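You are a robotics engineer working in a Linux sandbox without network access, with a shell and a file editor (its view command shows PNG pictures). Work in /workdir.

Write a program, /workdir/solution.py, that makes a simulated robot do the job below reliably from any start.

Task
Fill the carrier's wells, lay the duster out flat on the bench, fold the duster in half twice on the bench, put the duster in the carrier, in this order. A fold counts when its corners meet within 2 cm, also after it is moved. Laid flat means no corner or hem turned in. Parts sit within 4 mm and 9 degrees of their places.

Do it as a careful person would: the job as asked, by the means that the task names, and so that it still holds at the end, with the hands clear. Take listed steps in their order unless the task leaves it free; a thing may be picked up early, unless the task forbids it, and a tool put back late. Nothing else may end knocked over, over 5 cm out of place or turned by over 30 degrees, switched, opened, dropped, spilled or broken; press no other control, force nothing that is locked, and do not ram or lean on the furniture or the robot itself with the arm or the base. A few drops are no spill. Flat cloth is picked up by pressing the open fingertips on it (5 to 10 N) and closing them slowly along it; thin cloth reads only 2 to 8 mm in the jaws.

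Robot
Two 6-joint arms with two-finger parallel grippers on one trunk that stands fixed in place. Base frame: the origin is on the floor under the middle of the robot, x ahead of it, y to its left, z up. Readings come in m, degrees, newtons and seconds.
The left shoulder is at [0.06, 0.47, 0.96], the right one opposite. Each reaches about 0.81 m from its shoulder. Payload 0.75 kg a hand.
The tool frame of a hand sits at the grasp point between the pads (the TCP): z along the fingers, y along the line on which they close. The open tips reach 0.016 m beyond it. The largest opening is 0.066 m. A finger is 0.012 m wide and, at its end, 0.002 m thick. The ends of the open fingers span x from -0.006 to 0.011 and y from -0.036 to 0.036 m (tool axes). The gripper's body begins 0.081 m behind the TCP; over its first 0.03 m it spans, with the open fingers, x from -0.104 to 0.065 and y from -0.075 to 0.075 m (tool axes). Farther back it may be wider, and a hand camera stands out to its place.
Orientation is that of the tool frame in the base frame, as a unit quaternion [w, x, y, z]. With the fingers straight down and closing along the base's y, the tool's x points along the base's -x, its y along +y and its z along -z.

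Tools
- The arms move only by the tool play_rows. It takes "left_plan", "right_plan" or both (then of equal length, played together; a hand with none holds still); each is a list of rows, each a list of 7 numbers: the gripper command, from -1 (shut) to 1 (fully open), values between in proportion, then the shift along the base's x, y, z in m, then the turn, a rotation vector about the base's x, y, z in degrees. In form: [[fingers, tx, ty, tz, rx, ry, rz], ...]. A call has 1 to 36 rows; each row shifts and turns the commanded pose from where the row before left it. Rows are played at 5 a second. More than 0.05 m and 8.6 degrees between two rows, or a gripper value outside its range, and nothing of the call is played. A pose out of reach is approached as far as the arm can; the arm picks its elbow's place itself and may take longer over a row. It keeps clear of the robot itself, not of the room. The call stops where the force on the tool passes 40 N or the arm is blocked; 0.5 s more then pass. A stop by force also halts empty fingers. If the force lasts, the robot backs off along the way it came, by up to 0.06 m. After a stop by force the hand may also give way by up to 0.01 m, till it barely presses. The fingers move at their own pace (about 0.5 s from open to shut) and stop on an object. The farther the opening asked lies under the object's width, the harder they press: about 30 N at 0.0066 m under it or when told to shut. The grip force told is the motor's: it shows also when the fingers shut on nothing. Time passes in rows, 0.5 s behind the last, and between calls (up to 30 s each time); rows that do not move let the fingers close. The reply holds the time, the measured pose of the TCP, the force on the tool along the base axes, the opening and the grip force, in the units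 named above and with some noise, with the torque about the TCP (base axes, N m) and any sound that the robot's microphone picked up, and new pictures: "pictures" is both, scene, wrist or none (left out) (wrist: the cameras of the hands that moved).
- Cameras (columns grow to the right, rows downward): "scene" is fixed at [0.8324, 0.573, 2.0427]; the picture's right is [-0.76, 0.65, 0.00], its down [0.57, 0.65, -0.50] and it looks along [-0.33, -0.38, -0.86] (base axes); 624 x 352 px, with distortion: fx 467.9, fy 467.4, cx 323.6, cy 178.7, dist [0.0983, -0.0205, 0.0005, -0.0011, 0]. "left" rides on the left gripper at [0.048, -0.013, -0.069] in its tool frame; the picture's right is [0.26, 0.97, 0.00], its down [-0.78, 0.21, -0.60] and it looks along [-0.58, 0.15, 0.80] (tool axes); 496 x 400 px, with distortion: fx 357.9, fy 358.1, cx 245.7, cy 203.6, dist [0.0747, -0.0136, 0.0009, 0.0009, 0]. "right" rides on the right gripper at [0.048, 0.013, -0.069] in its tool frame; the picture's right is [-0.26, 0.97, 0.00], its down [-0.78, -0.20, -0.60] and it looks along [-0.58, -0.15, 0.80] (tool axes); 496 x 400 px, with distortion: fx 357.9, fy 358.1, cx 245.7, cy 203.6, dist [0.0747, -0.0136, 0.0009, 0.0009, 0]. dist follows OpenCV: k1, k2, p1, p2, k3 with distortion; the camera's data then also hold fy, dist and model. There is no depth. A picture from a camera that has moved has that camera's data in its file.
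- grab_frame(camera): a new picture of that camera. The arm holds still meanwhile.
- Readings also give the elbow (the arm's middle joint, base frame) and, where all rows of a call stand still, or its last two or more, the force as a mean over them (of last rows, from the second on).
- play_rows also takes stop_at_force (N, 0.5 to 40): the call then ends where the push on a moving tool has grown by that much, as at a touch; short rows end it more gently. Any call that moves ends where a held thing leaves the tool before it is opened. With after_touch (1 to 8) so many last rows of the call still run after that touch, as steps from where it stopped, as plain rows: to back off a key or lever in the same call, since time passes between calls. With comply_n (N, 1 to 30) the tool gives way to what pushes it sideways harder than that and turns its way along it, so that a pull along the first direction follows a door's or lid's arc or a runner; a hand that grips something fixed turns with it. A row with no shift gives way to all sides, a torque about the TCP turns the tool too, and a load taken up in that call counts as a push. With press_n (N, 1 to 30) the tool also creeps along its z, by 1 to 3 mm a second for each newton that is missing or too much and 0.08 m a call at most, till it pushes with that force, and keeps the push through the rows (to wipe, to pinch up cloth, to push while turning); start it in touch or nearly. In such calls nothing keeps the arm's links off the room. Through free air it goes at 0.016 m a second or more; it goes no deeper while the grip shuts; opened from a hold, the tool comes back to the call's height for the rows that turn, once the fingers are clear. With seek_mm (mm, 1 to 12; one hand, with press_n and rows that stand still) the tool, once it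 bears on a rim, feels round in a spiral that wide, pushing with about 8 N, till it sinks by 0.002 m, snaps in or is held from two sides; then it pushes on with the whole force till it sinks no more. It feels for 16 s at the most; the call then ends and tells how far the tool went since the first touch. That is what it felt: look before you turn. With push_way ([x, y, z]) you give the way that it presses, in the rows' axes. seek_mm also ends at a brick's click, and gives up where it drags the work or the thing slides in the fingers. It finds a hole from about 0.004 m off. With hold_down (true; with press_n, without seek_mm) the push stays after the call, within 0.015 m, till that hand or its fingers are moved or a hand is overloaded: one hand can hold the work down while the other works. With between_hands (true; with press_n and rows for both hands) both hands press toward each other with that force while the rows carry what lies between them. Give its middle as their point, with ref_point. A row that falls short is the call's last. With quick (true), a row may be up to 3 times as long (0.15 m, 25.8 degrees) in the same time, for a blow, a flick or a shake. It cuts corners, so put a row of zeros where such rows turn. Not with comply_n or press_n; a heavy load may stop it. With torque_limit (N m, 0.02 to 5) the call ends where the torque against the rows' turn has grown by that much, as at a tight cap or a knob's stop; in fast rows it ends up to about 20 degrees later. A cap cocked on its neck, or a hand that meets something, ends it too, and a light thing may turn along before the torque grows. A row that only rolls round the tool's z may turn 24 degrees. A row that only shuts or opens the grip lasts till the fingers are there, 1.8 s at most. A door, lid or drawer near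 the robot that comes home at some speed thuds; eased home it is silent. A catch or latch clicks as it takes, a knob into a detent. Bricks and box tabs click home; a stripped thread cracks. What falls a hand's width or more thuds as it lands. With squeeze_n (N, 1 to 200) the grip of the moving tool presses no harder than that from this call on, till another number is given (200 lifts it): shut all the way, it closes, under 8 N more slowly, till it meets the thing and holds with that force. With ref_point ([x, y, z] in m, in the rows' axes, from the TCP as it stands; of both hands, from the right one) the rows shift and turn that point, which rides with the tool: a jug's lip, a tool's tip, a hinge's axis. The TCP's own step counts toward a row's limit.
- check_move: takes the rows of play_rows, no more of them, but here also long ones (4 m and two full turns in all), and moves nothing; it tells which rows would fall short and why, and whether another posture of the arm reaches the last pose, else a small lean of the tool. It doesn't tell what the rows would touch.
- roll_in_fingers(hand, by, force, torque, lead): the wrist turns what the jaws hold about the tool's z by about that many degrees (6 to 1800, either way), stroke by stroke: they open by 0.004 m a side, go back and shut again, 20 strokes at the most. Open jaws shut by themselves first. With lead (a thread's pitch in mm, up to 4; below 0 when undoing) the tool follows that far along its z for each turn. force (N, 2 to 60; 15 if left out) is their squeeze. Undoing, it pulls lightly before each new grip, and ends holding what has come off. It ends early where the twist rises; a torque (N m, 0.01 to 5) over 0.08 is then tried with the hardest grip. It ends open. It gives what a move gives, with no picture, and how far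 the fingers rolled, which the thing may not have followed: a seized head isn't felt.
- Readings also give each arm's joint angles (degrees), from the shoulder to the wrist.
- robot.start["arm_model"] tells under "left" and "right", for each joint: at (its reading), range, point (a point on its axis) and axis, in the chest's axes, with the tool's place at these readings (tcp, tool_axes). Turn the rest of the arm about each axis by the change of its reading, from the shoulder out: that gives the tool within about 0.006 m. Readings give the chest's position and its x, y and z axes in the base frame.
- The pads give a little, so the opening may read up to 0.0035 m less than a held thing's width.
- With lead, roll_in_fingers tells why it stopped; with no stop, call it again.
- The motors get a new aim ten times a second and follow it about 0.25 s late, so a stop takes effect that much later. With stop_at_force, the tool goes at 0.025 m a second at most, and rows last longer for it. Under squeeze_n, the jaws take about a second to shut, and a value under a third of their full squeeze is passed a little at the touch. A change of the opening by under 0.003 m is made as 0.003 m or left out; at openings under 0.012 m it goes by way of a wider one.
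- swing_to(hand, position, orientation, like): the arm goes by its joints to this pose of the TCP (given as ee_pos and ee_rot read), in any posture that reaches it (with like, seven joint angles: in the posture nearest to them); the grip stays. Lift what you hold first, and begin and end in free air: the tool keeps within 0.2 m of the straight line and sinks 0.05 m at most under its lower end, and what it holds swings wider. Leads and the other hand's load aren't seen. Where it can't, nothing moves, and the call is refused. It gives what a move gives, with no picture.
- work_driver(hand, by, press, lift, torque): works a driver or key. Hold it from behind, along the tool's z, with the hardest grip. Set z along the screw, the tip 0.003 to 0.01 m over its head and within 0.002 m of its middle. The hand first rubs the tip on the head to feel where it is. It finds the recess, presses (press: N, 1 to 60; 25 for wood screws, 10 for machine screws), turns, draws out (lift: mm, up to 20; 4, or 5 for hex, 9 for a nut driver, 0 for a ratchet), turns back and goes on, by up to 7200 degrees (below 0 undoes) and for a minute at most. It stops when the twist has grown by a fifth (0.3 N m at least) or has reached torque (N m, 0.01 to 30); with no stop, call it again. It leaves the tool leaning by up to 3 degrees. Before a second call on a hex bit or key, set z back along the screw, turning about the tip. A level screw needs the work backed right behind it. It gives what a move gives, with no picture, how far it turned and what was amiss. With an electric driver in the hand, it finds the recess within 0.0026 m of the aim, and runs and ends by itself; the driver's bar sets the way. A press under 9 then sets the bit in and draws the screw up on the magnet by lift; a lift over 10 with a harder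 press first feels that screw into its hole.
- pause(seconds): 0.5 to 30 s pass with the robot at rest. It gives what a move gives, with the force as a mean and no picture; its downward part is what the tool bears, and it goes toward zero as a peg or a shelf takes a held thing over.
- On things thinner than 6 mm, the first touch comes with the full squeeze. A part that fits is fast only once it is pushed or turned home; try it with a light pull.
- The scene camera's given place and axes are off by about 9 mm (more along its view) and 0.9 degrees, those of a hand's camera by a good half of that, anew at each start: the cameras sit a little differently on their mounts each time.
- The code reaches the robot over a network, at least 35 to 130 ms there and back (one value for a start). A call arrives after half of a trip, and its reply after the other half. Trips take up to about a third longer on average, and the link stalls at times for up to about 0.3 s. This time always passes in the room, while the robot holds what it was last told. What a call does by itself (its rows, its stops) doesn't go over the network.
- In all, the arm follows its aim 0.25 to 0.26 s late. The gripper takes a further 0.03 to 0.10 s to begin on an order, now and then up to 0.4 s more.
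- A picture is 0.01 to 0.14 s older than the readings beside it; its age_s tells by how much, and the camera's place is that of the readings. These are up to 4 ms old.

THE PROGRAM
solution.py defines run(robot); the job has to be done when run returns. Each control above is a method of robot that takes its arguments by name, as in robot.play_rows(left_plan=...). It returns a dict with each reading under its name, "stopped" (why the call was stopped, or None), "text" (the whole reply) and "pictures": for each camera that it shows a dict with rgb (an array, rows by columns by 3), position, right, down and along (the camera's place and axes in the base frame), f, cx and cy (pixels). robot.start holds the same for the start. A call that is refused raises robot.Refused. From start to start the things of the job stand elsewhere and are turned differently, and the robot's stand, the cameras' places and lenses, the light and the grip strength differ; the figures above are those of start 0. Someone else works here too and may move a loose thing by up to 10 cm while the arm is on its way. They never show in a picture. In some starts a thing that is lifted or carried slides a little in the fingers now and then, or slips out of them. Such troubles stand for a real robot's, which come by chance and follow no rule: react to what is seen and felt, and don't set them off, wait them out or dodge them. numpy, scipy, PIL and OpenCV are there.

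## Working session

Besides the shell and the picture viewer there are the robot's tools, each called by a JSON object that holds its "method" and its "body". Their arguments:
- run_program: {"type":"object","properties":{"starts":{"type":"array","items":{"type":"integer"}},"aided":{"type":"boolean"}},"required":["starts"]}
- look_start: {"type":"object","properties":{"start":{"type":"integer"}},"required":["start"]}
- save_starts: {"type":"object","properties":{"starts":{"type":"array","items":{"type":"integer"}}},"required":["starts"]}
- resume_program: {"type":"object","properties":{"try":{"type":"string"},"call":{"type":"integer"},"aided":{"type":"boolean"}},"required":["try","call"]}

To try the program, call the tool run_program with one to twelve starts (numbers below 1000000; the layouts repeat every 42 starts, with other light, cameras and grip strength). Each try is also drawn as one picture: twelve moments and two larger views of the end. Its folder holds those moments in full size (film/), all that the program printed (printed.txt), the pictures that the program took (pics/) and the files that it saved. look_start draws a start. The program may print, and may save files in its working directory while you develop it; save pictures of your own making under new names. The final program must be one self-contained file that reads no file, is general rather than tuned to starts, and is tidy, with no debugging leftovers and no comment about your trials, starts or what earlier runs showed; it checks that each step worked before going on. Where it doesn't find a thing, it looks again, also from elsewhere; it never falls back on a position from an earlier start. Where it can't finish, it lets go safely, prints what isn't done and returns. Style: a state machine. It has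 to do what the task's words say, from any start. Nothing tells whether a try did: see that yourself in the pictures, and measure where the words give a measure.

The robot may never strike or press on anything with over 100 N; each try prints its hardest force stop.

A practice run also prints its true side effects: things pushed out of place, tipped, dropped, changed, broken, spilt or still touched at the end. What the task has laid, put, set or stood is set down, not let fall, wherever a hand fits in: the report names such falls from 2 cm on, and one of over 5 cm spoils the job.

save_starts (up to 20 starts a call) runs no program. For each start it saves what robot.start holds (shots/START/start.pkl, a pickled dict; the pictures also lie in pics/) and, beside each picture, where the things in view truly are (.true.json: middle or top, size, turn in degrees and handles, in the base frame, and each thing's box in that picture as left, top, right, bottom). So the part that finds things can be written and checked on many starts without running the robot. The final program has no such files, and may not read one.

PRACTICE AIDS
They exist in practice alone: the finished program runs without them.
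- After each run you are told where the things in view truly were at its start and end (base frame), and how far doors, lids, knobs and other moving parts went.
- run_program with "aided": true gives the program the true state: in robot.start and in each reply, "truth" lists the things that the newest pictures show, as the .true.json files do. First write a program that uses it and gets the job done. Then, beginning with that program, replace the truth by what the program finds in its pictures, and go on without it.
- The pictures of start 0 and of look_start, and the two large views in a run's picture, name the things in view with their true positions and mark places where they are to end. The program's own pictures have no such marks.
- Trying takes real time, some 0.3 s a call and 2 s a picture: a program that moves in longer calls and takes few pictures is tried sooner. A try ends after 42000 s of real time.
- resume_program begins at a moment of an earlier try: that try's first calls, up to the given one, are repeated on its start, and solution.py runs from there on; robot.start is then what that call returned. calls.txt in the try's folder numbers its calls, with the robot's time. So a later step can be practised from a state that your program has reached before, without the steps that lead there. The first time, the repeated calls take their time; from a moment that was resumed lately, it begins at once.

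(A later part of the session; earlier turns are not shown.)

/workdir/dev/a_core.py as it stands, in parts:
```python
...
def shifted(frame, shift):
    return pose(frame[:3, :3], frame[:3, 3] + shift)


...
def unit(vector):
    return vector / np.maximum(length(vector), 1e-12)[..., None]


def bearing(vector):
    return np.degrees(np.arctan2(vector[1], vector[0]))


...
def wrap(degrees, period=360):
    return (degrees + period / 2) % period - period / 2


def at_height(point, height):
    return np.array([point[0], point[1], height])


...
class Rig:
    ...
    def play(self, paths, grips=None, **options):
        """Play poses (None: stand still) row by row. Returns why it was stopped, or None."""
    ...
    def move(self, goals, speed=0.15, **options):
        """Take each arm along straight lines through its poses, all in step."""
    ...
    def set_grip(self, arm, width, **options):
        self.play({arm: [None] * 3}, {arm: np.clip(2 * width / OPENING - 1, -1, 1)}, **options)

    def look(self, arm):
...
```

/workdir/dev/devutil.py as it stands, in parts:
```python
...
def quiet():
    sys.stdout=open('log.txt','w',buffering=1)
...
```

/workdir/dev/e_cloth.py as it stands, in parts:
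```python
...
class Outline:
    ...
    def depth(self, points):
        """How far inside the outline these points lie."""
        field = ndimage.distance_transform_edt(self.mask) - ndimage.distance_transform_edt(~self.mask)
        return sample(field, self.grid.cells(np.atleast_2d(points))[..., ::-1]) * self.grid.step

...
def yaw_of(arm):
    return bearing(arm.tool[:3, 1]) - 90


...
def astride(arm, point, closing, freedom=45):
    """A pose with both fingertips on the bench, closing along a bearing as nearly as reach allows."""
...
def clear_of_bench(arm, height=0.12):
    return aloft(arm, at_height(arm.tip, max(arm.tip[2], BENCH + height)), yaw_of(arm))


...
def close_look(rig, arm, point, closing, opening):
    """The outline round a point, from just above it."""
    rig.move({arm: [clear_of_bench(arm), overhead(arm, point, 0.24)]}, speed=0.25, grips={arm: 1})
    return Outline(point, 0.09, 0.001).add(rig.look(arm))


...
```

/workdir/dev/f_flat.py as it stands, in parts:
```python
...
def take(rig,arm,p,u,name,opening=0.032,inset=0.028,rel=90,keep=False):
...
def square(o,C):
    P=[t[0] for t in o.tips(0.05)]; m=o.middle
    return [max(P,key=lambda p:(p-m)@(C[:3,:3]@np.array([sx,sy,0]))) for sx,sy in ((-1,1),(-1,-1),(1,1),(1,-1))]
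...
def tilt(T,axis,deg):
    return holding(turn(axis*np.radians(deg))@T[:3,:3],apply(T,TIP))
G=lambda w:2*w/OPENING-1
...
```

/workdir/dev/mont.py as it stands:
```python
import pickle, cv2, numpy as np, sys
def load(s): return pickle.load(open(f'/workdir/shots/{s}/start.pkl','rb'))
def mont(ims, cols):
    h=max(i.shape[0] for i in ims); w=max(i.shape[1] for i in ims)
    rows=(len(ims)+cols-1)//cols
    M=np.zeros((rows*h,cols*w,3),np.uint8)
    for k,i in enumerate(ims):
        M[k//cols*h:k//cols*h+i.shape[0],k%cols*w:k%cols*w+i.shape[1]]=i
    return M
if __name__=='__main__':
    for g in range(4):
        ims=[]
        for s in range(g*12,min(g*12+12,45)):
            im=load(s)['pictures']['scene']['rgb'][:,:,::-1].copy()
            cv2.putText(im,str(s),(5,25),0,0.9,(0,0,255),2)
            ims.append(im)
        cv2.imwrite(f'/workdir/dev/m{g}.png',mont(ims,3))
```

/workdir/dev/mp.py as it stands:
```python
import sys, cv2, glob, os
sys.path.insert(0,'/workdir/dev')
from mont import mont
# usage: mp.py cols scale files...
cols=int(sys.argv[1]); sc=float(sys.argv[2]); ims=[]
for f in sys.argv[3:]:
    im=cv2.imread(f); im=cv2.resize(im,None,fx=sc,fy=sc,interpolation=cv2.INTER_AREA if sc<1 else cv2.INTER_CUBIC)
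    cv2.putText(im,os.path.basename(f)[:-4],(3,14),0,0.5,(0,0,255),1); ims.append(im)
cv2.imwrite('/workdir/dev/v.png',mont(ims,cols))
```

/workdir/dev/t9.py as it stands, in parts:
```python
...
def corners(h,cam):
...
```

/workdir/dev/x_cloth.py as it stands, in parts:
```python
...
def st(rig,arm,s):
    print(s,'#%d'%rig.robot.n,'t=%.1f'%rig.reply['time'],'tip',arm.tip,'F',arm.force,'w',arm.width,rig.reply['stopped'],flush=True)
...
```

```bash
cd /workdir; cat dev/d_setup.py dev/e_cloth.py
```

```text
from a_core import *


# ---------------------------------------------------------------- getting ready

def park(rig, *arms):
    """Take the hands up, then back beside the shoulders."""
    goals = {}
    for arm in arms:
        side = np.sign(arm.shoulder[1])
        rest = pose(hand(10 * side), (arm.shoulder[0] + 0.27, arm.shoulder[1] + 0.06 * side, BENCH + 0.27))
        lifted = shifted(arm.tool, UP * max(0.0, BENCH + 0.2 - arm.tool[2, 3]))
        while arm.stretch(lifted) > 0.97:
            lifted = shifted(lifted, -0.01 * way(arm.toward(lifted[:3, 3])))
        goals[arm] = [lifted, rest]
    rig.move(goals, speed=0.2)


def viewpoint(arm, point, distance, yaw=0.0, lean=0.0, sway=0.0, floor=BENCH + 0.15, spot=(0.0, -0.1)):
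    """A pose within reach that shows the point, as near as may be to the one asked for."""
    toward = arm.toward(point)
    for more in range(0, 70, 4):
        for sign in (1, -1):
            for farther in (0.0, 0.04, 0.08, 0.12, 0.18):
                rotation = turn(way(toward) * np.radians(sway)) @ hand(toward + yaw, lean + sign * more, toward)
                tool = arm.aiming(rotation, point, distance + farther, spot)
                if tool[2, 3] > floor and rotation[2, 2] < -0.6 and arm.reaches(tool):
                    return tool
    raise Setback("no pose shows that place")


def calibrate_fingers(rig, calibration, arm):
    """Find the camera's place on the hand, from the fingertips against the bare bench."""
    side = np.sign(arm.shoulder[1])
    for x, y, yaw in ((0.55, 0.1, 0), (0.56, 0.25, -20), (0.5, 0.0, -40), (0.5, 0.4, 0), (0.55, 0.0, 20)):
        place = (x, y * side + (0.0 if side > 0 else -0.2), BENCH + 0.19)
        tool = pose(hand(arm.toward(place) + yaw * side, 12), place)
        if arm.reaches(tool):
            rig.move({arm: tool}, speed=0.2)
            if calibration.add_fingertips(arm, rig.look(arm)):
                return
    raise Setback("the fingertips are not seen")


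def guess_carrier(rig):
    """Roughly where the carrier stands: from the scene camera, else from the right hand's."""
    low, high = (0.15, -0.8), (0.85, 0.5)
    carrier, score = search_carrier(rig.look_scene(), low, high, range(-180, 180, 4))
    if score > 8:
        return carrier
    for x, y in ((0.4, -0.35), (0.4, -0.15), (0.4, -0.55), (0.6, -0.35), (0.6, -0.1), (0.4, 0.05)):
        rig.move({rig.right: viewpoint(rig.right, (x, y, BENCH), 0.42, lean=-15)}, speed=0.2)
        carrier, score = search_carrier(rig.look(rig.right), low, high, range(-180, 180, 4))
        if score > 9.5:
            return carrier
    raise Setback("the carrier is not found")


def calibrate_arm(rig, calibration, arm, carrier, angles):
    """Look at the wells' rings from several sides."""
    seen = 0
    for distance, yaw, lean, sway in angles:
        if calibration.place is not None:
            carrier = calibration.carrier
        middle, heading = apply(carrier, WELLS_MIDDLE), bearing(carrier[:3, 0])
        rig.move({arm: viewpoint(arm, middle, distance, yaw, lean, sway, spot=(0.0, -0.15))}, speed=0.2)
        seen += calibration.add_rings(arm, rig.look(arm), middle - 0.22, middle + 0.22, heading + np.arange(-12, 13, 4))
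    if seen < 3:
        raise Setback("the wells' rings are not seen")


RIGHT_ANGLES = ((0.32, -10, -15, 0), (0.26, -70, -10, 15), (0.26, -20, 20, -15), (0.26, 40, -5, -12),
                (0.24, 0, -30, 10), (0.25, -35, 5, 25), (0.24, -10, 0, 0))
LEFT_ANGLES = ((0.32, 0, 0, 0), (0.32, -35, 0, 0), (0.32, 30, 0, 0), (0.36, 0, 15, 20), (0.3, -10, 10, -20))
from d_setup import *


# ---------------------------------------------------------------- seeing the duster

def yellowness(view):
    """Above zero where the picture shows the duster's colour."""
    red, green, blue = np.moveaxis(blur(view.rgb, 0.7), -1, 0)
    hue = np.minimum(green - 0.62 * red, 1.08 * red - green) / (green + 12)
    strength = (green - blue) / (green + 20)
    pale = view.clear & (strength < 0.27) & (hue > 0) & (green > 90)
    bench = np.percentile(strength[pale], 70) if pale.sum() > 500 else 0.17
    return np.minimum(strength - bench - 0.13, 2 * hue)


class Outline:
    """The duster from straight above, pieced together from views."""

    def __init__(self, middle, half, step=0.002, height=BENCH + 0.003):
        self.grid, self.height = Grid(middle[:2] - half, middle[:2] + half, step), height
        self.colour = np.full(self.grid.shape, -0.2, np.float32)
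        self.known = np.zeros(self.grid.shape, bool)
        self.mask = self.known.copy()
        self.rim = np.zeros((0, 3))

    def add(self, view):
        colour, seen = self.grid.unwarp(view, yellowness(view), self.height)
        fresh = seen & ~self.known
        self.colour[fresh], self.known = colour[fresh], self.known | seen
        patches, count = ndimage.label(ndimage.binary_opening(self.colour > 0))
        if count:
            self.mask = ndimage.binary_fill_holes(patches == np.bincount(patches.ravel())[1:].argmax() + 1)
            contour = max(cv2.findContours(np.uint8(self.mask), cv2.RETR_EXTERNAL, cv2.CHAIN_APPROX_NONE)[0], key=len)
            self.cells = contour[:, 0, ::-1]
            self.rim = np.c_[self.grid.place(self.cells), np.full(len(contour), BENCH)]
        return self

    @property
    def area(self):
        return self.mask.sum() * self.grid.step ** 2

    @property
    def middle(self):
        return at_height(self.grid.place(np.argwhere(self.mask).mean(0)), BENCH)

    def depth(self, points):
        """How far inside the outline these points lie."""
        field = ndimage.distance_transform_edt(self.mask) - ndimage.distance_transform_edt(~self.mask)
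        return sample(field, self.grid.cells(np.atleast_2d(points))[..., ::-1]) * self.grid.step

    def unseen(self):
        """The middle of the longest stretch where the duster runs out of the views, or None."""
        edges, count = ndimage.label(self.mask & ndimage.binary_dilation(~self.known, iterations=2), np.ones((3, 3)))
        if not count:
            return None
        cells = np.argwhere(edges == np.bincount(edges.ravel())[1:].argmax() + 1)
        return at_height(self.grid.place(cells.mean(0)), BENCH)

    def tips(self, reach=0.03):
        """Corners of the outline as (point, inward direction, angle)."""
        along = np.r_[0, np.cumsum(length(np.diff(self.rim, axis=0, append=self.rim[:1])))]

        def at(distances):
            return np.stack([np.interp(distances, along[:-1], c, period=along[-1]) for c in self.rim.T], -1)
        back, ahead = unit(at(along[:-1] - reach) - self.rim), unit(at(along[:-1] + reach) - self.rim)
        angles = np.degrees(np.arccos(np.clip((back * ahead).sum(1), -1, 1)))
        inward = unit(back + ahead)
        hidden = ndimage.binary_dilation(~self.known, iterations=3)[tuple(self.cells.T)]
        angles[hidden | (self.depth(self.rim + inward * reach / 3) < 0)] = 180
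        sharpest = ndimage.minimum_filter1d(angles, int(reach / self.grid.step) | 1, mode="wrap")
        return [(self.rim[i], inward[i], angles[i]) for i in np.flatnonzero((angles == sharpest) & (angles < 135))]


def survey(rig, arm, expected):
    """Look until the whole outline of the duster has been seen."""
    outline, aim = Outline(expected, 0.55), expected
    for sway in (0, 0, 0, 15, -15, 0):
        rig.move({arm: overhead(arm, aim, 0.46, sway)}, speed=0.3, grips={arm: 1})
        outline.add(rig.look(arm))
        if outline.area < 0.002:
            raise Setback("the duster is not there")
        edge = outline.unseen()
        if edge is None:
            return outline
        aim = edge + 0.04 * unit(edge - outline.middle)
    raise Setback("the duster's outline is partly hidden")


# ---------------------------------------------------------------- handling the duster

def yaw_of(arm):
    return bearing(arm.tool[:3, 1]) - 90


def easiest(arm, tools):
    """The first pose well within reach, else the first within reach at all."""
    tools = [tool for tool in tools if arm.reaches(tool)]
    return next((tool for tool in tools if arm.stretch(tool) < 0.93), min(tools, key=arm.stretch, default=None))


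def aloft(arm, point, yaw):
    """A pose with the fingertips at a point in the air, leaning as far as the reach needs."""
    most = 50 + 600 * np.clip(point[2] - BENCH - 0.01, 0, 0.06)
    tool = easiest(arm, [holding(hand(yaw, lean, arm.toward(point)), point) for lean in np.arange(0, most, 5)])
    if tool is None:
        raise Setback("a place is out of reach")
    return tool


def astride(arm, point, closing, freedom=45):
    """A pose with both fingertips on the bench, closing along a bearing as nearly as reach allows."""
    toward = arm.toward(point)
    for change in sorted(range(-freedom, freedom + 1, 15), key=abs):
        yaw = toward + wrap(closing + 90 + change - toward, 180)
        tool = easiest(arm, [holding(hand(yaw, lean), point) for lean in range(0, 46, 5)])
        if tool is not None:
            return tool
    raise Setback("a place on the duster is out of reach")


def clear_of_bench(arm, height=0.12):
    return aloft(arm, at_height(arm.tip, max(arm.tip[2], BENCH + height)), yaw_of(arm))


def overhead(arm, point, distance, yaw=0.0):
    """A pose that shows a point from as steeply above as the arm can reach."""
    toward, best = arm.toward(point), None
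    for spot in (-0.15, -0.3):
        for lean in range(-25, 45, 5):
            tool = arm.aiming(hand(toward + yaw, lean, toward), point, distance, (0.0, spot))
            steepness = unit(apply(tool, arm.mount[:3, 3]) - point)[2] + 0.1 * spot
            if (best is None or steepness > best[0]) and tool[2, 3] > BENCH + 0.09 and arm.stretch(tool) < 0.95 \
                    and arm.reaches(tool):
                best = steepness, tool
    return viewpoint(arm, point, distance) if best is None else best[1]


def close_look(rig, arm, point, closing, opening):
    """The outline round a point, from just above it."""
    rig.move({arm: [clear_of_bench(arm), overhead(arm, point, 0.24)]}, speed=0.25, grips={arm: 1})
    return Outline(point, 0.09, 0.001).add(rig.look(arm))


def pinch(rig, arm, point, closing, opening, force=7):
    """Press the open fingertips on the cloth and gather it between them."""
    tool = astride(arm, at_height(point, BENCH), closing)
    rig.move({arm: [shifted(tool, UP * 0.08), shifted(tool, UP * 0.045)]}, grips={arm: 2 * opening / OPENING - 1})
    rig.move({arm: shifted(tool, UP * 0.025)}, speed=0.08)
    rig.move({arm: shifted(tool, UP * 0.008)}, speed=0.06)
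    rig.play({arm: [None] * 6}, press_n=force, push_way=[0, 0, -1])
    widths = np.r_[np.arange(opening - 0.005, 0.006, -0.005), 0, 0]
    if rig.play({arm: [None] * len(widths)}, {arm: 2 * widths / OPENING - 1}, press_n=force, push_way=[0, 0, -1]):
        rig.set_grip(arm, 0)
```

```bash
cd /workdir; cat dev/devutil.py dev/x_cloth.py dev/f_flat.py; echo ------; cat solution.py; cat dev/show.sh
```

```text
import sys, pickle, time, os, copy
from a_core import *
np.set_printoptions(precision=4,suppress=True,linewidth=200)
def quiet():
    sys.stdout=open('log.txt','w',buffering=1)
def truth_of(reply):
    return {t['name']:t for t in reply.get('truth',[])}
def pack(view):
    v=copy.copy(view); v.rgb=view.rgb.astype(np.uint8); return v
def unpack(v):
    v.rgb=v.rgb.astype(np.float32); return v
class Proxy:
    """counts calls; logs them"""
    def __init__(self,robot,n=0):
        self._r=robot; self.n=n; self.start=robot.start; self.Refused=robot.Refused; self.last=None; self.verbose=False
    def __getattr__(self,name):
        if name.startswith('_'): raise AttributeError(name)
        f=getattr(self._r,name)
        def g(**k):
            self.n+=1
            r=f(**k); self.last=r
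            if self.verbose or r.get('stopped'): print('   #%d'%self.n,name,'t=%.1f'%r.get('time',0),'stopped:',r.get('stopped'))
            if 'out of reach' in r.get('text',''): print('   #%d'%self.n,[l for l in r['text'].split('\n') if 'out of reach' in l])
            return r
        return g
def save(name,rig,*more):
    rob=rig.robot; rig.robot=None; rep=rig.reply; rig.reply={k:v for k,v in rep.items() if k!='pictures'}
    os.makedirs('/workdir/ck',exist_ok=True)
    pickle.dump((rob.n,os.path.basename(os.getcwd()),rig,more),open('/workdir/ck/%s.pkl'%name,'wb'))
    rig.robot=rob; rig.reply=rep
    print('CHECKPOINT',name,'try',os.path.basename(os.getcwd()),'call',rob.n,file=sys.__stdout__); print('CHECKPOINT',name,rob.n)
def load(name,robot):
    n,_,rig,more=pickle.load(open('/workdir/ck/%s.pkl'%name,'rb'))
    rig.robot=Proxy(robot,n)
    return (rig,)+more
def duster(rig,say=''):
    r=rig.robot.grab_frame(camera='scene'); d=truth_of(r).get('duster')
    if d: print(say,'#%d'%rig.robot.n,'open',d['lies_open'],'top',d['top_z'],'own',d['own_corners'],{k:v for k,v in d.items() if k not in('name','centre','corners','top_z','own_corners','lies_open','box')})
    return d
from devutil import *
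from e_cloth import *
import e_cloth
def st(rig,arm,s):
    print(s,'#%d'%rig.robot.n,'t=%.1f'%rig.reply['time'],'tip',arm.tip,'F',arm.force,'w',arm.width,rig.reply['stopped'],flush=True)
def corners(rig,say=''):
    d=duster(rig,say); return (np.array(d['own_corners']) if d else None), d
_add=Outline.add
def add(self,view):
    f,seen=self.grid.unwarp(view,view.rgb,self.height)
    if not hasattr(self,'rgb'): self.rgb=np.zeros(self.grid.shape+(3,),np.uint8)
    m=seen&~self.known; self.rgb[m]=np.clip(f[m],0,255)
    return _add(self,view)
Outline.add=add
def draw(o,name,c=None,marks=(),size=480):
    im=np.ascontiguousarray(o.rgb[...,::-1])
    if o.grid.shape[0]>300:
        m=o.grid.cells(o.middle).astype(int); h=int(0.27/o.grid.step); lo=np.maximum(m-h,0); im=im[lo[0]:lo[0]+2*h,lo[1]:lo[1]+2*h]
    else: lo=np.zeros(2)
    k=size/im.shape[0]; im=cv2.resize(im,None,fx=k,fy=k,interpolation=cv2.INTER_CUBIC)
    P=lambda p:tuple(int(v) for v in ((o.grid.cells(p)-lo+0.5)*k)[::-1])
    for p,u,a in o.tips(): cv2.line(im,P(p),P(p+u*0.012),(255,0,0),1); cv2.putText(im,'%d'%a,P(p-u*0.012),0,0.4,(255,0,0),1)
    if c is not None:
        for i,q in enumerate(c): cv2.circle(im,P(q),4,(0,0,255),1); cv2.putText(im,str(i),P(q+0.006),0,0.5,(0,0,255),1)
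    for q in marks: cv2.drawMarker(im,P(q),(0,160,0),0,8)
    cv2.imwrite('top_%s.png'%name,im)
def snap(rig,arm,name,p):
    o=survey(rig,arm,np.array(p)); c,d=corners(rig,name+' area %.4f'%o.area); draw(o,name,c); return o,c
def carry(rig,arm,points,yaw,speed=0.2):
    rig.move({arm:[aloft(arm,np.array(p),yaw) for p in points]},speed=speed); st(rig,arm,'carried')
def both(rig,pl,pr,yl,yr,speed=0.2):
    L,R=rig.left,rig.right
    rig.move({L:[aloft(L,np.array(p),yl) for p in pl],R:[aloft(R,np.array(p),yr) for p in pr]},speed=speed); st(rig,L,'L'); st(rig,R,'R')
def release(rig,*arms,width=0.03):
    rig.play({a:[None]*3 for a in arms},{a:2*width/OPENING-1 for a in arms})
    rig.move({a:clear_of_bench(a) for a in arms})
def draglay(rig,arm,start,end,yaw,L=0.45,speed=0.2):
    start=at_height(start,BENCH); end=at_height(end,BENCH); dd=unit(end-start); D=length(end-start)
    carry(rig,arm,[arm.tip+UP*0.1],yaw_of(arm))
    if arm.width<0.0012: raise Setback('lost')
    carry(rig,arm,[at_height(arm.tip*0.5+start*0.5,BENCH+L*0.85),start+UP*L],yaw); corners(rig,'hanging')
    carry(rig,arm,[start+dd*D*f+UP*(0.03+(L-0.03)*(1-f)) for f in (0.25,0.5,0.75,1)]+[end+UP*0.012],yaw,speed)
def pinch_tip(rig,arm,p,u,name,opening=0.035,inset=0.012):
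    o=close_look(rig,arm,p+0.01*u,bearing(u),opening)
    t=min(o.tips(0.025),key=lambda t:length(t[0]-p)); print('tip moved',t[0]-p,t[2])
    p,u=t[:2]; q=p+inset*u; c,d=corners(rig); draw(o,name,c,[q+u*opening/2,q-u*opening/2])
    pinch(rig,arm,q,bearing(u),opening); st(rig,arm,'pinched aim %s'%q)
def take_tip(rig,arm,p,u,name,opening=0.035,inset=0.03,rel=90):
    for k in range(3):
        o=close_look(rig,arm,p+0.02*u,bearing(u)+rel,0.066)
        t=min(o.tips(0.035),key=lambda t:length(t[0]-p)); print('tip moved',t[0]-p,t[2])
        p,u=t[:2]; q=p+(inset+0.008*k)*u; c,d=corners(rig); w=way(bearing(u)+rel); draw(o,name+str(k),c,[q+w*opening/2,q-w*opening/2])
        pinch(rig,arm,q,bearing(w),opening); st(rig,arm,'pinched aim %s'%q); rig.look(arm)
        rig.move({arm:shifted(arm.tool,UP*0.03)},speed=0.08); st(rig,arm,'lifted')
        if arm.width>0.0012: return
    raise Setback('no hold')
def adopt(rig,robot,n):
    rig.robot=Proxy(robot,n); rig.take(robot.start)
    for a in rig.arms: a.slack=np.zeros(6); a.grip=-1. if a.width<0.01 else 2*a.width/OPENING-1
def sidelook(rig,arm,p,dist=0.4):
    t=arm.toward(p)
    for lean in (55,50,45,40,35,30):
        for d in (dist,dist+0.05,dist+0.1):
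            T=arm.aiming(hand(t,lean),p,d,(0,-0.1))
            if arm.reaches(T) and T[2,3]>0.92:
                rig.move({arm:T},speed=0.25,grips={arm:1}); return rig.look(arm)
from x_cloth import *
SIDE=0.33
def W(C,x,y,z=0): return apply(C,(x,y+0.065,z))
def take(rig,arm,p,u,name,opening=0.032,inset=0.028,rel=90,keep=False):
    for k in range(3):
        o=close_look(rig,arm,p+0.02*u,bearing(u)+rel,0.066)
        tips=[t for t in o.tips(0.03) if length(t[0]-p)<0.05]
        if not tips: draw(o,name+'x'); raise Setback('tip lost')
        t=min(tips,key=lambda t:length(t[0]-p)); print('tip moved',t[0]-p,'angle %.0f'%t[2],'dir change %.0f'%wrap(bearing(t[1])-bearing(u)))
        p=t[0]; u=t[1] if not keep else unit(u+t[1]); q=p+(inset+0.006*k)*u; w=way(bearing(u)+rel); draw(o,name+str(k),None,[q+w*opening/2,q-w*opening/2],300)
        pinch(rig,arm,q,bearing(w),opening); st(rig,arm,'pinched aim %s'%q)
        arm.inward=wrap(bearing(u)-yaw_of(arm)); arm.anchor=arm.tip
        rig.move({arm:shifted(arm.tool,UP*0.025)},speed=0.08); st(rig,arm,'lifted')
        if arm.width>0.0012: return
    raise Setback('no hold')
def go(rig,plans,speed=0.2):
    """plans: arm -> list of (point, inward bearing)"""
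    why=rig.move({a:[aloft(a,p,b-a.inward) for p,b in pl] for a,pl in plans.items()},speed=speed)
    for a in plans:
        if a.width<0.0012: raise Setback('lost')
    if why: print('WHY',why)
def inward(arm): return yaw_of(arm)+arm.inward
def shake(rig,arms,direction,amp=0.09,n=3):
    v=way(direction)*amp
    steps=[-0.5,0]+[1,0,-1,0]*n+[0.5]
    rig.take(rig.robot.play_rows(quick=True,**{a.side+'_plan':[[-1,*map(float,s*v),0,0,0] for s in steps] for a in arms}))
def lay_path(start,d,H,total):
    """hand path from above the touch-down point"""
    return [start+d*total*f+UP*(0.014+(H-0.014)*h) for f,h in ((0.2,0.78),(0.45,0.5),(0.7,0.22),(0.88,0.05),(1,0))]
def kite(rig,C,p,u,tag):
    L=rig.left; yaw=bearing(C[:3,0])
    take(rig,L,p,u,tag+'t')
    start=W(C,-0.06,0.21); d=way(yaw+58); b=bearing(-d)
    go(rig,{L:[(L.tip+UP*0.15,inward(L)),(W(C,0.0,0.33,0.5),b)]})
    shake(rig,[L],L.toward(L.tip)+90); shake(rig,[L],L.toward(L.tip),0.07,2); corners(rig,'shaken')
    go(rig,{L:[(start+UP*0.47,b)]})
    go(rig,{L:[(q,b) for q in lay_path(start,d,0.44,0.44)]}); corners(rig,'laid'); end=L.tip
    release(rig,L)
    o,c=snap(rig,L,tag,start+d*0.22)
    tips=o.tips(); far=max(tips,key=lambda t:length(t[0]-end)); near=max(tips,key=lambda t:length(t[0]-far[0]))
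    print('span',length(far[0]-near[0]),far,near)
    return o,far,near
def two(rig,mid,across,span,bl,br,**k):
    L,R=rig.left,rig.right; h=way(across)*span/2
    go(rig,{L:[(m+h,bl) for m in mid],R:[(m-h,br) for m in mid]},**k)
def lift2(rig):
    L,R=rig.left,rig.right
    go(rig,{a:[(a.tip+UP*0.1,inward(a))] for a in (L,R)})
def triangle(rig,C,far,near,tag):
    L,R=rig.left,rig.right; yaw=bearing(C[:3,0]); axis=unit(near[0]-far[0])
    take(rig,L,near[0],near[1],tag+'l',keep=True); take(rig,R,far[0],unit(far[1]+axis),tag+'r',keep=True)
    span=length(L.anchor-R.anchor)+0.01; print('span',span); lift2(rig)
    y=0.2+span/2
    two(rig,[W(C,-0.05,y,0.3)],yaw+90,span,yaw-90,yaw+90); shake(rig,[L,R],yaw,0.08,2); corners(rig,'stretched')
    start=W(C,-0.12,y)
    two(rig,[start+UP*0.25]+lay_path(start,way(yaw),0.23,0.25),yaw+90,span,yaw-90,yaw+90); corners(rig,'laid')
    release(rig,L)
    o,c=snap(rig,L,tag,start+way(yaw)*0.1)
    return o
def tauten(rig,most=0.46):
    L,R=rig.left,rig.right; w=unit((L.tip-R.tip)*[1,1,0]); base=None
    while length(L.tip-R.tip)<most:
        before=length(L.tip-R.tip)
        rig.move({L:shifted(L.tool,w*0.014)},speed=0.08)
        pull=(R.force-L.force)@w/2; span=length(L.tip-R.tip)
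        print('  span %.3f gain %.3f pull %.1f'%(span,span-before,pull))
        if base is None: base=pull
        if span-before<0.007 or pull-base>3: break
    return span
def lay(rig,C,span,y,xs,zs,bl,br,speed=0.2):
    yaw=bearing(C[:3,0])
    two(rig,[W(C,x,y+span/2,z) for x,z in zip(xs,zs)],yaw+90,span,yaw+bl,yaw+br,speed=speed)
def hem_pinch(rig,arm,p,a,b,name,opening=0.03,edge=0.007,side=0.018,force=7):
    """corner p; a: into the cloth across the held hem; b: along the held hem"""
    for k in range(3):
        o=close_look(rig,arm,p+0.02*(a+b),0,0)
        t=min(o.tips(0.04),key=lambda t:length(t[0]-p)); print('tip moved',t[0]-p,'angle %.0f'%t[2]); p=t[0]
        q=p+a*(edge+0.003*k+opening/2)+b*side; draw(o,name+str(k),None,[q+a*opening/2,q-a*opening/2],300)
        pinch(rig,arm,q,bearing(a),opening,force); st(rig,arm,'pinched aim %s'%q)
        arm.inward=wrap(bearing(a)-yaw_of(arm)); arm.anchor=arm.tip
        rig.move({arm:shifted(arm.tool,UP*0.015)},speed=0.08); st(rig,arm,'lifted')
        if arm.width>0.0012: return
    raise Setback('no hold')
def square(o,C):
    P=[t[0] for t in o.tips(0.05)]; m=o.middle
    return [max(P,key=lambda p:(p-m)@(C[:3,:3]@np.array([sx,sy,0]))) for sx,sy in ((-1,1),(-1,-1),(1,1),(1,-1))]
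def pairs(c):
    return np.round([length(c[i]-c[j]) for i in range(4) for j in range(i)],3)
def variant():
    k=int(open('/workdir/ck/variant').read()); open('/workdir/ck/variant','w').write(str(k+1)); return k
def tilt(T,axis,deg):
    return holding(turn(axis*np.radians(deg))@T[:3,:3],apply(T,TIP))
G=lambda w:2*w/OPENING-1
def lower_tip(rot,w):
    s=-np.sign(rot[2,1]); return TIP+np.array([0,s*(w/2+0.002),0])
def scoop(rig,arm,p,a,yaw,lean,w,force,depth=0.025,tag=''):
    rot=hand(yaw,lean,bearing(a)); loc=lower_tip(rot,w); s=at_height(p-a*0.015,BENCH)
    T=holding(rot,s,loc); print('reach',arm.reaches(T),arm.stretch(T))
    rig.move({arm:[shifted(T,UP*0.08),shifted(T,UP*0.03)]},grips={arm:G(w)}); rig.move({arm:shifted(T,UP*0.006)},speed=0.06)
    rig.play({arm:[None]*6},press_n=force,push_way=[0,0,-1]); print('down',apply(arm.tool,loc),arm.force)
    n=int((0.015+depth)/0.004)
    rig.take(rig.robot.play_rows(**{arm.side+'_plan':[[G(w),*map(float,a*0.004),0,0,0]]*n},press_n=force,push_way=[0,0,-1])); print('slid',apply(arm.tool,loc),arm.force)
    corners(rig,'slid'); rig.look(arm)
    return rot,apply(arm.tool,loc)
------
import sys; sys.path.insert(0,'/workdir/dev')
from f_flat import *
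def run(robot):
    quiet()
    rig,cal,o=load('fold1b_1',robot); L=rig.left; R=rig.right; C=cal.carrier
    nl,nr,fl,fr=square(o,C); print(nl,nr,fl,fr); b=unit(nl+fl-nr-fr); a=np.cross(b,UP); ya=bearing(a)
    p=(nl+fl)/2
    rot,q=scoop(rig,L,p,-b,ya,61,0.056,5,0.032)
    rig.move({L:shifted(L.tool,UP*0.004)},speed=0.05); rig.set_grip(L,0); st(rig,L,'shut'); rig.look(L); corners(rig,'shut')
    P=lambda pt,lean:holding(hand(ya,lean,ya-90),pt)
    rig.move({L:[P(p+UP*0.06,50),P(p+b*0.10+UP*0.08,40)]},speed=0.12); st(rig,L,'dragged'); c,d=corners(rig,'dragged'); rig.look(L)
    save('drag_1',rig,cal)
    rig.move({R:overhead(R,at_height(c[1],BENCH)+a*0.08,0.36)},speed=0.3); o=Outline(c[1],0.3).add(rig.look(R)); draw(o,'r',c); park(rig,R)
    t=[t[0] for t in o.tips(0.04)]; n=min(t,key=lambda x:length(x-c[1])); f=min(t,key=lambda x:length(x-c[1]-a*0.17)); print(n,f)
    e=(n+f)/2; b=unit(at_height(L.tip,BENCH)-e); ya=bearing(b)-90; print('yaw',ya,bearing(f-n))
    path=[P(e+b*s+UP*z,l) for s,z,l in ((0.23,0.12,25),(0.16,0.135,5),(0.09,0.10,-15),(0.045,0.055,-25))]
    print([L.reaches(T) for T in path]); rig.move({L:path},speed=0.15); corners(rig,'over'); rig.look(L)
    T=P(e+b*0.016+UP*0.018,-30); print(L.reaches(T),L.stretch(T)); rig.move({L:T},speed=0.08); corners(rig,'down'); st(rig,L,'down'); rig.look(L)
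    rig.set_grip(L,0.02); corners(rig,'open'); rig.look(L)
    rig.move({L:[shifted(T,-b*0.03+UP*0.02),shifted(T,-b*0.03+UP*0.08)]},speed=0.08)
    o,c=snap(rig,L,'2',e+b*0.08); print(pairs(c)); save('fold2_1',rig,cal,o)
#!/bin/bash
# usage: show.sh cols scale globs...   (globs relative to the newest run)
cd /workdir; d=$(ls -d runs/*_start* | tail -1); echo $d; cut -c1-220 $d/log.txt | tail -${N:-60}
c=$1; s=$2; shift 2; f=""
for g in "$@"; do case $g in last:*) IFS=: read _ n p <<<"$g"; f="$f $(ls $d/pics/*$p.png 2>/dev/null | tail -$n)";; *) f="$f $(ls $d/$g 2>/dev/null)";; esac; done
if [ -n "${f// /}" ]; then python3 dev/mp.py $c $s $f; else python3 -c "import cv2,numpy as np; cv2.imwrite('/workdir/dev/v.png',np.zeros((8,8,3),np.uint8))"; fi
```

View /workdir/start0/pics/000_scene.png

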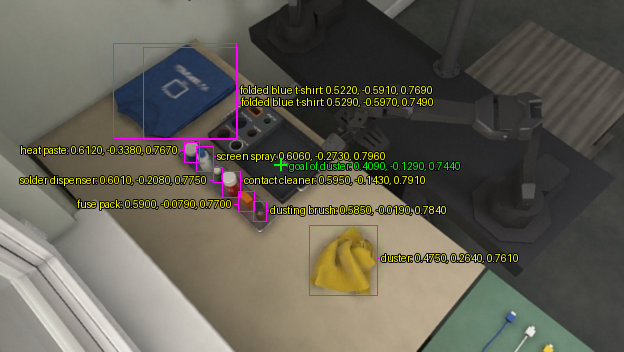

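```bash
cd /workdir; ls runs | tail; cat runs/039_start1/log.txt | cut -c1-330; ls runs/039_start1 runs/039_start1/pics | head -60; cat shots/0/pics/*scene*.true.json 2>/dev/null | head -c 3000; ls shots/0
```

```text
032_start1
033_start1
034_start1
035_start1
036_start1
037_start1
038_start0
038_start1
038_start34
039_start1
[0.3267 0.2912 0.74  ] [ 0.2887 -0.0348  0.74  ] [0.4907 0.2772 0.74  ] [ 0.4487 -0.0628  0.74  ]
reach True 0.6419797201989973
down [0.411  0.299  0.7401] [-5.55  2.45  8.24]
slid [0.4128 0.261  0.7406] [-1.8  7.   7.8]
slid #159 open 0.49 top 0.761 own [[0.335, 0.295, 0.748], [0.297, -0.025, 0.753], [0.294, -0.029, 0.747], [0.334, 0.297, 0.745]] {}
shut #162 t=281.0 tip [0.4015 0.242  0.7668] F [ 3.84 -0.07 -1.18] w 0.0 None
shut #164 open 0.49 top 0.768 own [[0.344, 0.294, 0.746], [0.297, -0.025, 0.753], [0.294, -0.029, 0.747], [0.335, 0.296, 0.745]] {}
dragged #165 t=284.0 tip [0.4241 0.3827 0.8212] F [-0.3  0.  -3.4] w 0.0 None
dragged #166 open 0.51 top 0.761 own [[0.329, 0.295, 0.75], [0.297, -0.025, 0.753], [0.294, -0.029, 0.747], [0.326, 0.297, 0.741]] {}
CHECKPOINT drag_1 167
[ 0.295 -0.031  0.74 ] [ 0.443 -0.055  0.74 ]
yaw -7.366668372911931 -9.211026540816652
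[True, True, True, False]
over #172 open 0.51 top 0.761 own [[0.329, 0.295, 0.75], [0.297, -0.025, 0.753], [0.294, -0.029, 0.747], [0.326, 0.297, 0.741]] {}
False 1.1117383124270404
   #174 ['left hand out of reach, approached as far as the arm can: row 1 (row 1: joint 2 at its end (1 is at the shoulder); short by 0.008 m and 1.0 degrees)']
down #175 open 0.51 top 0.761 own [[0.329, 0.295, 0.75], [0.297, -0.025, 0.753], [0.294, -0.029, 0.747], [0.326, 0.297, 0.741]] {}
down #175 t=297.8 tip [0.3534 0.0328 0.7891] F [-4.2  8.4  0.2] w 0.0 None
open #178 open 0.51 top 0.761 own [[0.329, 0.295, 0.75], [0.297, -0.025, 0.753], [0.294, -0.029, 0.747], [0.326, 0.297, 0.741]] {}
   #180 ['left hand out of reach, approached as far as the arm can: row 2 (row 2: joint 2 at its end (1 is at the shoulder); short by 0.007 m and 1.0 degrees)']
2 area 0.0566 #187 open 0.51 top 0.758 own [[0.329, 0.296, 0.749], [0.297, -0.028, 0.748], [0.294, -0.03, 0.747], [0.326, 0.297, 0.741]] {}
[0.326 0.328 0.004 0.009 0.326 0.329]
CHECKPOINT fold2_1 187
runs/039_start1:
calls.txt
film
film.png
log.txt
pics
printed.txt
solution.py
top_2.png
top_r.png

runs/039_start1/pics:
187_scene.json
187_scene.png
192_scene.json
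192_scene.png
193_left.json
193_left.png
196_left.json
196_left.png
197_scene.json
197_scene.png
199_scene.json
199_scene.png
200_left.json
200_left.png
202_right.json
202_right.png
205_scene.json
205_scene.png
206_left.json
206_left.png
208_scene.json
208_scene.png
209_left.json
209_left.png
211_scene.json
211_scene.png
212_left.json
212_left.png
215_left.json
215_left.png
217_left.json
217_left.png
219_left.json
219_left.png
220_scene.json
220_scene.png
{"time_s": 0.0, "things": [{"name": "screen spray", "centre": [0.606, -0.273, 0.796], "size": [0.035, 0.035, 0.105], "yaw": -85.0, "tilt": 0, "foot_top_z": [0.744, 0.849], "box": [196, 146, 213, 171]}, {"name": "contact cleaner", "centre": [0.595, -0.143, 0.791], "size": [0.041, 0.041, 0.095], "yaw": -85.0, "tilt": 0, "foot_top_z": [0.744, 0.839], "box": [222, 171, 240, 197]}, {"name": "dusting brush", "centre": [0.585, -0.019, 0.784], "size": [0.029, 0.029, 0.08], "yaw": -85.0, "tilt": 0, "foot_top_z": [0.744, 0.824], "box": [253, 201, 266, 221]}, {"name": "heat paste", "centre": [0.612, -0.338, 0.767], "size": [0.048, 0.048, 0.046], "yaw": -85.0, "tilt": 0, "foot_top_z": [0.744, 0.79], "box": [184, 142, 199, 162]}, {"name": "solder dispenser", "centre": [0.601, -0.208, 0.775], "size": [0.023, 0.023, 0.062], "yaw": -85.0, "tilt": 0, "foot_top_z": [0.744, 0.806], "box": [213, 167, 222, 182]}, {"name": "fuse pack", "centre": [0.59, -0.079, 0.77], "size": [0.042, 0.022, 0.052], "yaw": -85.0, "tilt": 0, "foot_top_z": [0.744, 0.796], "box": [238, 191, 254, 211]}, {"name": "duster", "centre": [0.475, 0.264, 0.761], "corners": [[0.609, 0.233, 0.741], [0.502, 0.373, 0.742], [0.395, 0.253, 0.744], [0.4, 0.195, 0.761]], "top_z": 0.809, "own_corners": [[0.448, 0.268, 0.741], [0.4, 0.195, 0.761], [0.602, 0.248, 0.741], [0.502, 0.373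, 0.742]], "lies_open": 0.24, "box": [309, 225, 377, 295]}, {"name": "bench", "top": [0.594, -0.098, 0.74], "size": [1.31, 0.675], "yaw": -85.0}, {"name": "carrier", "top": [0.409, -0.129, 0.744], "size": [0.22, 0.216], "yaw": -85.0}, {"name": "folded blue t-shirt", "centre": [0.522, -0.591, 0.769], "size": [0.286, 0.372, 0.02], "yaw": -84.0, "tilt": 0, "foot_top_z": [0.76, 0.779], "box": [113, 43, 236, 138]}, {"name": "folded blue t-shirt", "centre": [0.529, -0.597, 0.749], "size": [0.286, 0.372, 0.02], "yaw": -87.0, "tilt": 0, "foot_top_z": [0.736, 0.762], "box": [143, 47, 237, 139]}]}pics
start.pkl
```

```bash
cd /workdir; for r in 033 034 035 037; do echo "=== $r"; cat runs/${r}_start1/solution.py | cut -c1-260; done; python3 dev/mp.py 2 1 runs/039_start1/pics/193_left.png runs/039_start1/pics/196_left.png runs/039_start1/top_2.png
```

```text
=== 033
import sys; sys.path.insert(0,'/workdir/dev')
from f_flat import *
def run(robot):
    quiet(); v=variant(); print('variant',v)
    rig,cal,o=load('hold1_1',robot); adopt(rig,robot,137); L=rig.left; R=rig.right; C=cal.carrier
    nl,nr,fl,fr=square(o,C); a=unit(fl+fr-nl-nr); b=unit(nl-nr); ya=bearing(a)
    fl=np.array([0.535,0.261,0.74])-[0.003,0.006,0]; fr=np.array([0.505,-0.063,0.74])-[0.003,0.003,0]
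    end={L:fl-b*0.016,R:fr+b*0.018+UP*0.002}
    def to(back,z,lean=0,speed=0.08,grip=None):
        rig.move({x:tilt(aloft(x,end[x]-a*back+UP*z,ya-x.inward),b,lean) for x in (L,R)},speed=speed,grips=None if grip is None else {L:G(grip),R:G(grip)})
    def op(w): rig.play({x:[None]*3 for x in (L,R)},{x:G(w) for x in (L,R)})
    to(0.06,0.025); to(0.045,0.014); to(0.03,0.008); corners(rig,'down'); st(rig,L,'L'); st(rig,R,'R'); rig.look(L); rig.look(R)
    if v==0:
        for k in (1,2,3,4): to(0.03-0.006*k,0.008,grip=0.012*k); rig.look(L); rig.look(R)
    if v==1: op(0.066); rig.look(L); rig.look(R)
    corners(rig,'open')
    rig.move({x:clear_of_bench(x) for x in (L,R)}); c,d=corners(rig,'end'); print(c[0]-c[3],c[1]-c[2])
    park(rig,R)
    for k,(w,f) in enumerate(((0.03,7),(0.05,7),(0.03,12),(0.066,10)) if v==1 else ()):
        c,d=corners(rig); q=at_height(c[3],BENCH)-a*0.09-b*(0.01+w/2)
        pinch(rig,L,q,bearing(b),w,f); st(rig,L,'pinched %s %s'%(w,f))
        rig.move({L:shifted(L.tool,UP*0.04)},speed=0.08); st(rig,L,'lifted'); corners(rig); rig.look(L)
        rig.move({L:shifted(L.tool,-UP*0.032)},speed=0.08); rig.set_grip(L,w); rig.move({L:clear_of_bench(L)})
=== 034
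import sys; sys.path.insert(0,'/workdir/dev')
from f_flat import *
def run(robot):
    quiet(); v=variant(); print('variant',v)
    rig,cal,o=load('hold1_1',robot); adopt(rig,robot,137); L=rig.left; R=rig.right; C=cal.carrier
    nl,nr,fl,fr=square(o,C); a=unit(fl+fr-nl-nr); b=unit(nl-nr); ya=bearing(a)
    fl=np.array([0.535,0.261,0.74])-[0.003,0.006,0]; fr=np.array([0.505,-0.063,0.74])-[0.003,0.003,0]
    end={L:fl-b*0.016,R:fr+b*0.018+UP*0.002}
    def to(back,z,lean=0,speed=0.08,grip=None):
        rig.move({x:tilt(aloft(x,end[x]-a*back+UP*z,ya-x.inward),b,lean) for x in (L,R)},speed=speed,grips=None if grip is None else {L:G(grip),R:G(grip)})
    def op(w): rig.play({x:[None]*3 for x in (L,R)},{x:G(w) for x in (L,R)})
    to(0.06,0.025); to(0.045,0.014); to(0.03,0.008); corners(rig,'down'); st(rig,L,'L'); st(rig,R,'R'); rig.look(L); rig.look(R)
    if v==0:
        for k in (1,2,3,4): to(0.03-0.006*k,0.008,grip=0.012*k); rig.look(L); rig.look(R)
    if v==1: op(0.066); rig.look(L); rig.look(R)
    corners(rig,'open')
    rig.move({x:clear_of_bench(x) for x in (L,R)}); c,d=corners(rig,'end'); print(c[0]-c[3],c[1]-c[2])
    park(rig,R)
    for k,(w,f) in enumerate(((0.03,7),(0.05,7),(0.03,12),(0.066,10)) if v==1 else ()):
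        c,d=corners(rig); q=at_height(c[3],BENCH)-a*0.09-b*(0.01+w/2)
        pinch(rig,L,q,bearing(b),w,f); st(rig,L,'pinched %s %s'%(w,f))
        rig.move({L:shifted(L.tool,UP*0.04)},speed=0.08); st(rig,L,'lifted'); corners(rig); rig.look(L)
        rig.move({L:shifted(L.tool,-UP*0.032)},speed=0.08); rig.set_grip(L,w); rig.move({L:clear_of_bench(L)})
=== 035
import sys; sys.path.insert(0,'/workdir/dev')
from f_flat import *
def run(robot):
    quiet()
    rig,cal,o=load('fold1_1',robot); L=rig.left; R=rig.right; C=cal.carrier
    for lean,w,f,back in ((60,0.05,5,0.09),(50,0.03,8,0.11),(64,0.066,10,0.07),(35,0.03,8,0.09)):
        c,d=corners(rig,'before'); b=unit(at_height(c[3]-c[2],0)); a=np.cross(b,UP)
        p=at_height(c[3],BENCH)-a*back-[0.003,0.006,0]
        rot,q=scoop(rig,L,p,-b,bearing(a),lean,w,f)
        rig.move({L:shifted(L.tool,UP*0.015)},speed=0.05); rig.look(L); corners(rig,'raised')
        rig.move({L:[shifted(L.tool,b*0.05+UP*0.02),shifted(L.tool,b*0.05+UP*0.08)]})
=== 037
import sys; sys.path.insert(0,'/workdir/dev')
from f_flat import *
def run(robot):
    quiet()
    rig,cal=load('cal_1',robot); L=rig.left; R=rig.right; C=cal.carrier; yaw=bearing(C[:3,0])
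    for arm,p,y,lean in ((R,(0.3,-0.02),45,0),(R,(0.47,0.0),50,25),(L,(0.3,0.3),-45,0)):
        for t in (-4,-2,0,2,4):
            rot=turn(way(y)*np.radians(t))@hand(y,lean); T=holding(rot,at_height(p,BENCH))
            if t==-4: rig.move({arm:[shifted(T,UP*0.12),shifted(T,UP*0.04)]},grips={arm:1})
            else: rig.move({arm:shifted(T,UP*0.04)})
            rig.move({arm:shifted(T,UP*0.02)},speed=0.08); rig.move({arm:shifted(T,UP*0.008)},speed=0.06); out=[]
            for f in (3,8):
                rig.play({arm:[None]*7},press_n=f,push_way=[0,0,-1]); out+=['f%d z %.4f tilt %.2f F %.1f Tx %.2f'%(f,arm.tip[2],np.degrees(np.arcsin(arm.tool[2,1])),arm.force[2],np.array(rig.reply[arm.side+'_wrist_torque'])@way(y))]
            print(arm.side,t,*out,arm.tip[:2]-p)
        park(rig,arm)
    # where is the robot's body?
    for arm,y in ((R,-0.1),(R,0.0),(R,0.08),(L,0.25),(L,0.38)):
        for z in (0.76,0.82,1.02):
            rig.move({arm:holding(hand(45 if arm is R else -45),(0.3,y,z+0.0))})
            r=rig.robot.check_move(**{arm.side+'_plan':[[1,-0.01,0,0,0,0,0]]*20}); print(arm.side,y,z,r['text'][:170].replace('\n',' '))
        park(rig,arm)
```

View /workdir/dev/v.png

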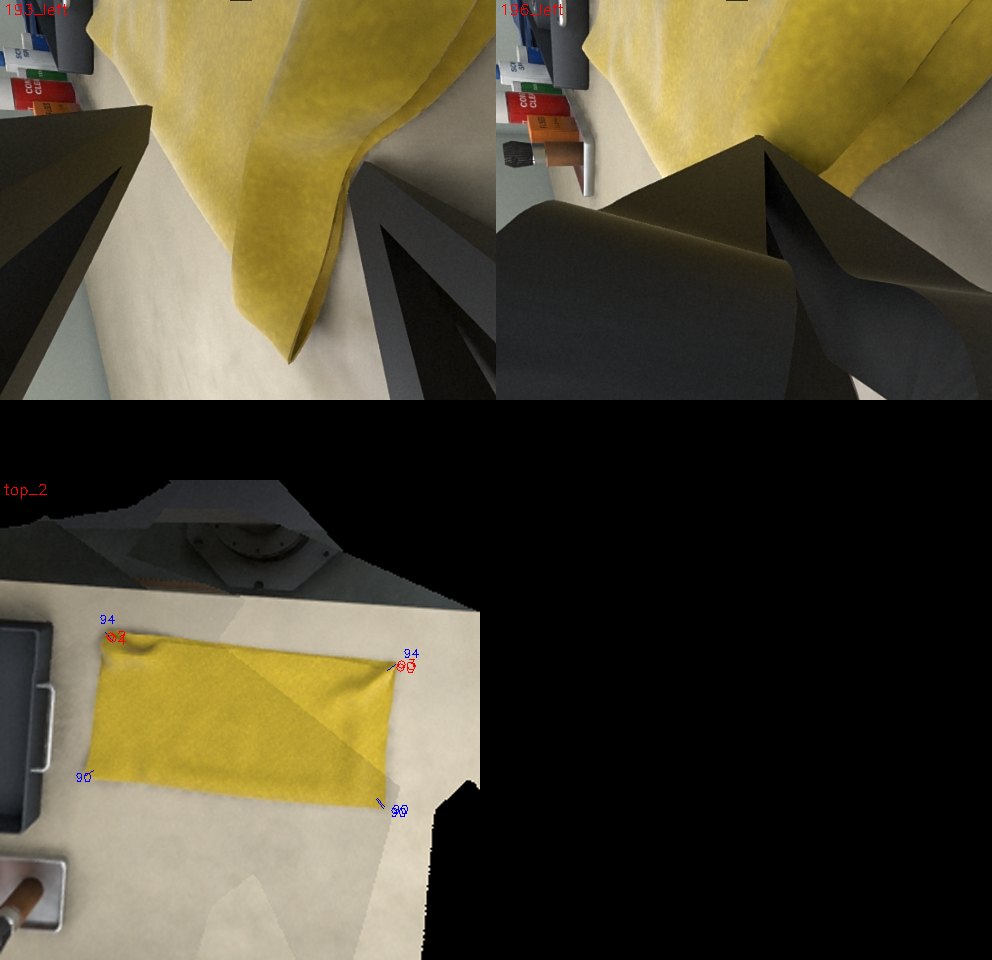

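```bash
cd /workdir; cat >> dev/f_flat.py <<'EOF'
def edge_pinch(rig,arm,p,u,d,force=7,margin=0.008,follow=1.0,lead=0.003,tip=0.0,rise=0.0):
    """p on the hem, u inward; inner finger d inside"""
    w=d+margin; q=at_height(p+u*(d-w/2),BENCH)
    T=astride(arm,q,bearing(u),0); T=tilt(T,np.cross(u,UP),tip)
    rig.move({arm:[shifted(T,UP*0.08),shifted(T,UP*0.045)]},grips={arm:G(w)})
    rig.move({arm:shifted(T,UP*0.025)},speed=0.08); rig.move({arm:shifted(T,UP*0.008)},speed=0.06)
    rig.play({arm:[None]*6},press_n=force,push_way=[0,0,-1]); print('  down: inner at %.4f z %.4f'%((arm.tip-p)@u+arm.width/2,arm.tip[2]),arm.force)
    ws=np.r_[np.arange(w-0.005,0.006,-0.005),0,0]; ss=-np.diff(np.r_[w,np.maximum(ws,0.004)])/2*follow; ss[0]+=lead
    rig.take(rig.robot.play_rows(**{arm.side+'_plan':[[float(G(x)),*map(float,u*s),0,0,0] for x,s in zip(ws,ss)]},press_n=force,push_way=[0,0,-1])); arm.grip=-1.
    if rig.reply['stopped']: rig.set_grip(arm,0)
    print('  shut: inner at %.4f w %.4f'%((arm.tip-p)@u+arm.width/2,arm.width),arm.force)
    arm.inward=wrap(bearing(u)-yaw_of(arm)); arm.anchor=arm.tip
EOF
cat > solution.py <<'EOF'
import sys; sys.path.insert(0,'/workdir/dev')
from f_flat import *
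def run(robot):
    quiet()
    rig,cal,o=load('fold1b_1',robot); L=rig.left; R=rig.right; C=cal.carrier
    nl,nr,fl,fr=square(o,C); b=unit(nl+fl-nr-fr); a=np.cross(b,UP); ya=bearing(a)
    for d,f,tip in ((0.03,0.5,3),(0.016,0.4,5),(0.024,0.25,4),(0.04,0.5,3)):
        p=nl+(fl-nl)*f
        oo=close_look(rig,L,p,0,0); s=np.arange(-0.03,0.03,0.0005); p=p+b*s[np.argmax(oo.depth(p+s[:,None]*b)<0)]
        print('d',d,p); edge_pinch(rig,L,p,-b,d,tip=tip); rig.look(L)
        rig.move({L:shifted(L.tool,UP*0.06-b*0.01)},speed=0.08); st(rig,L,'lifted'); corners(rig); rig.look(L)
        rig.move({L:shifted(L.tool,-UP*0.052+b*0.01)},speed=0.08); rig.set_grip(L,0.05); rig.move({L:clear_of_bench(L)}); corners(rig,'released')
EOF
```

```text
(no output)
```

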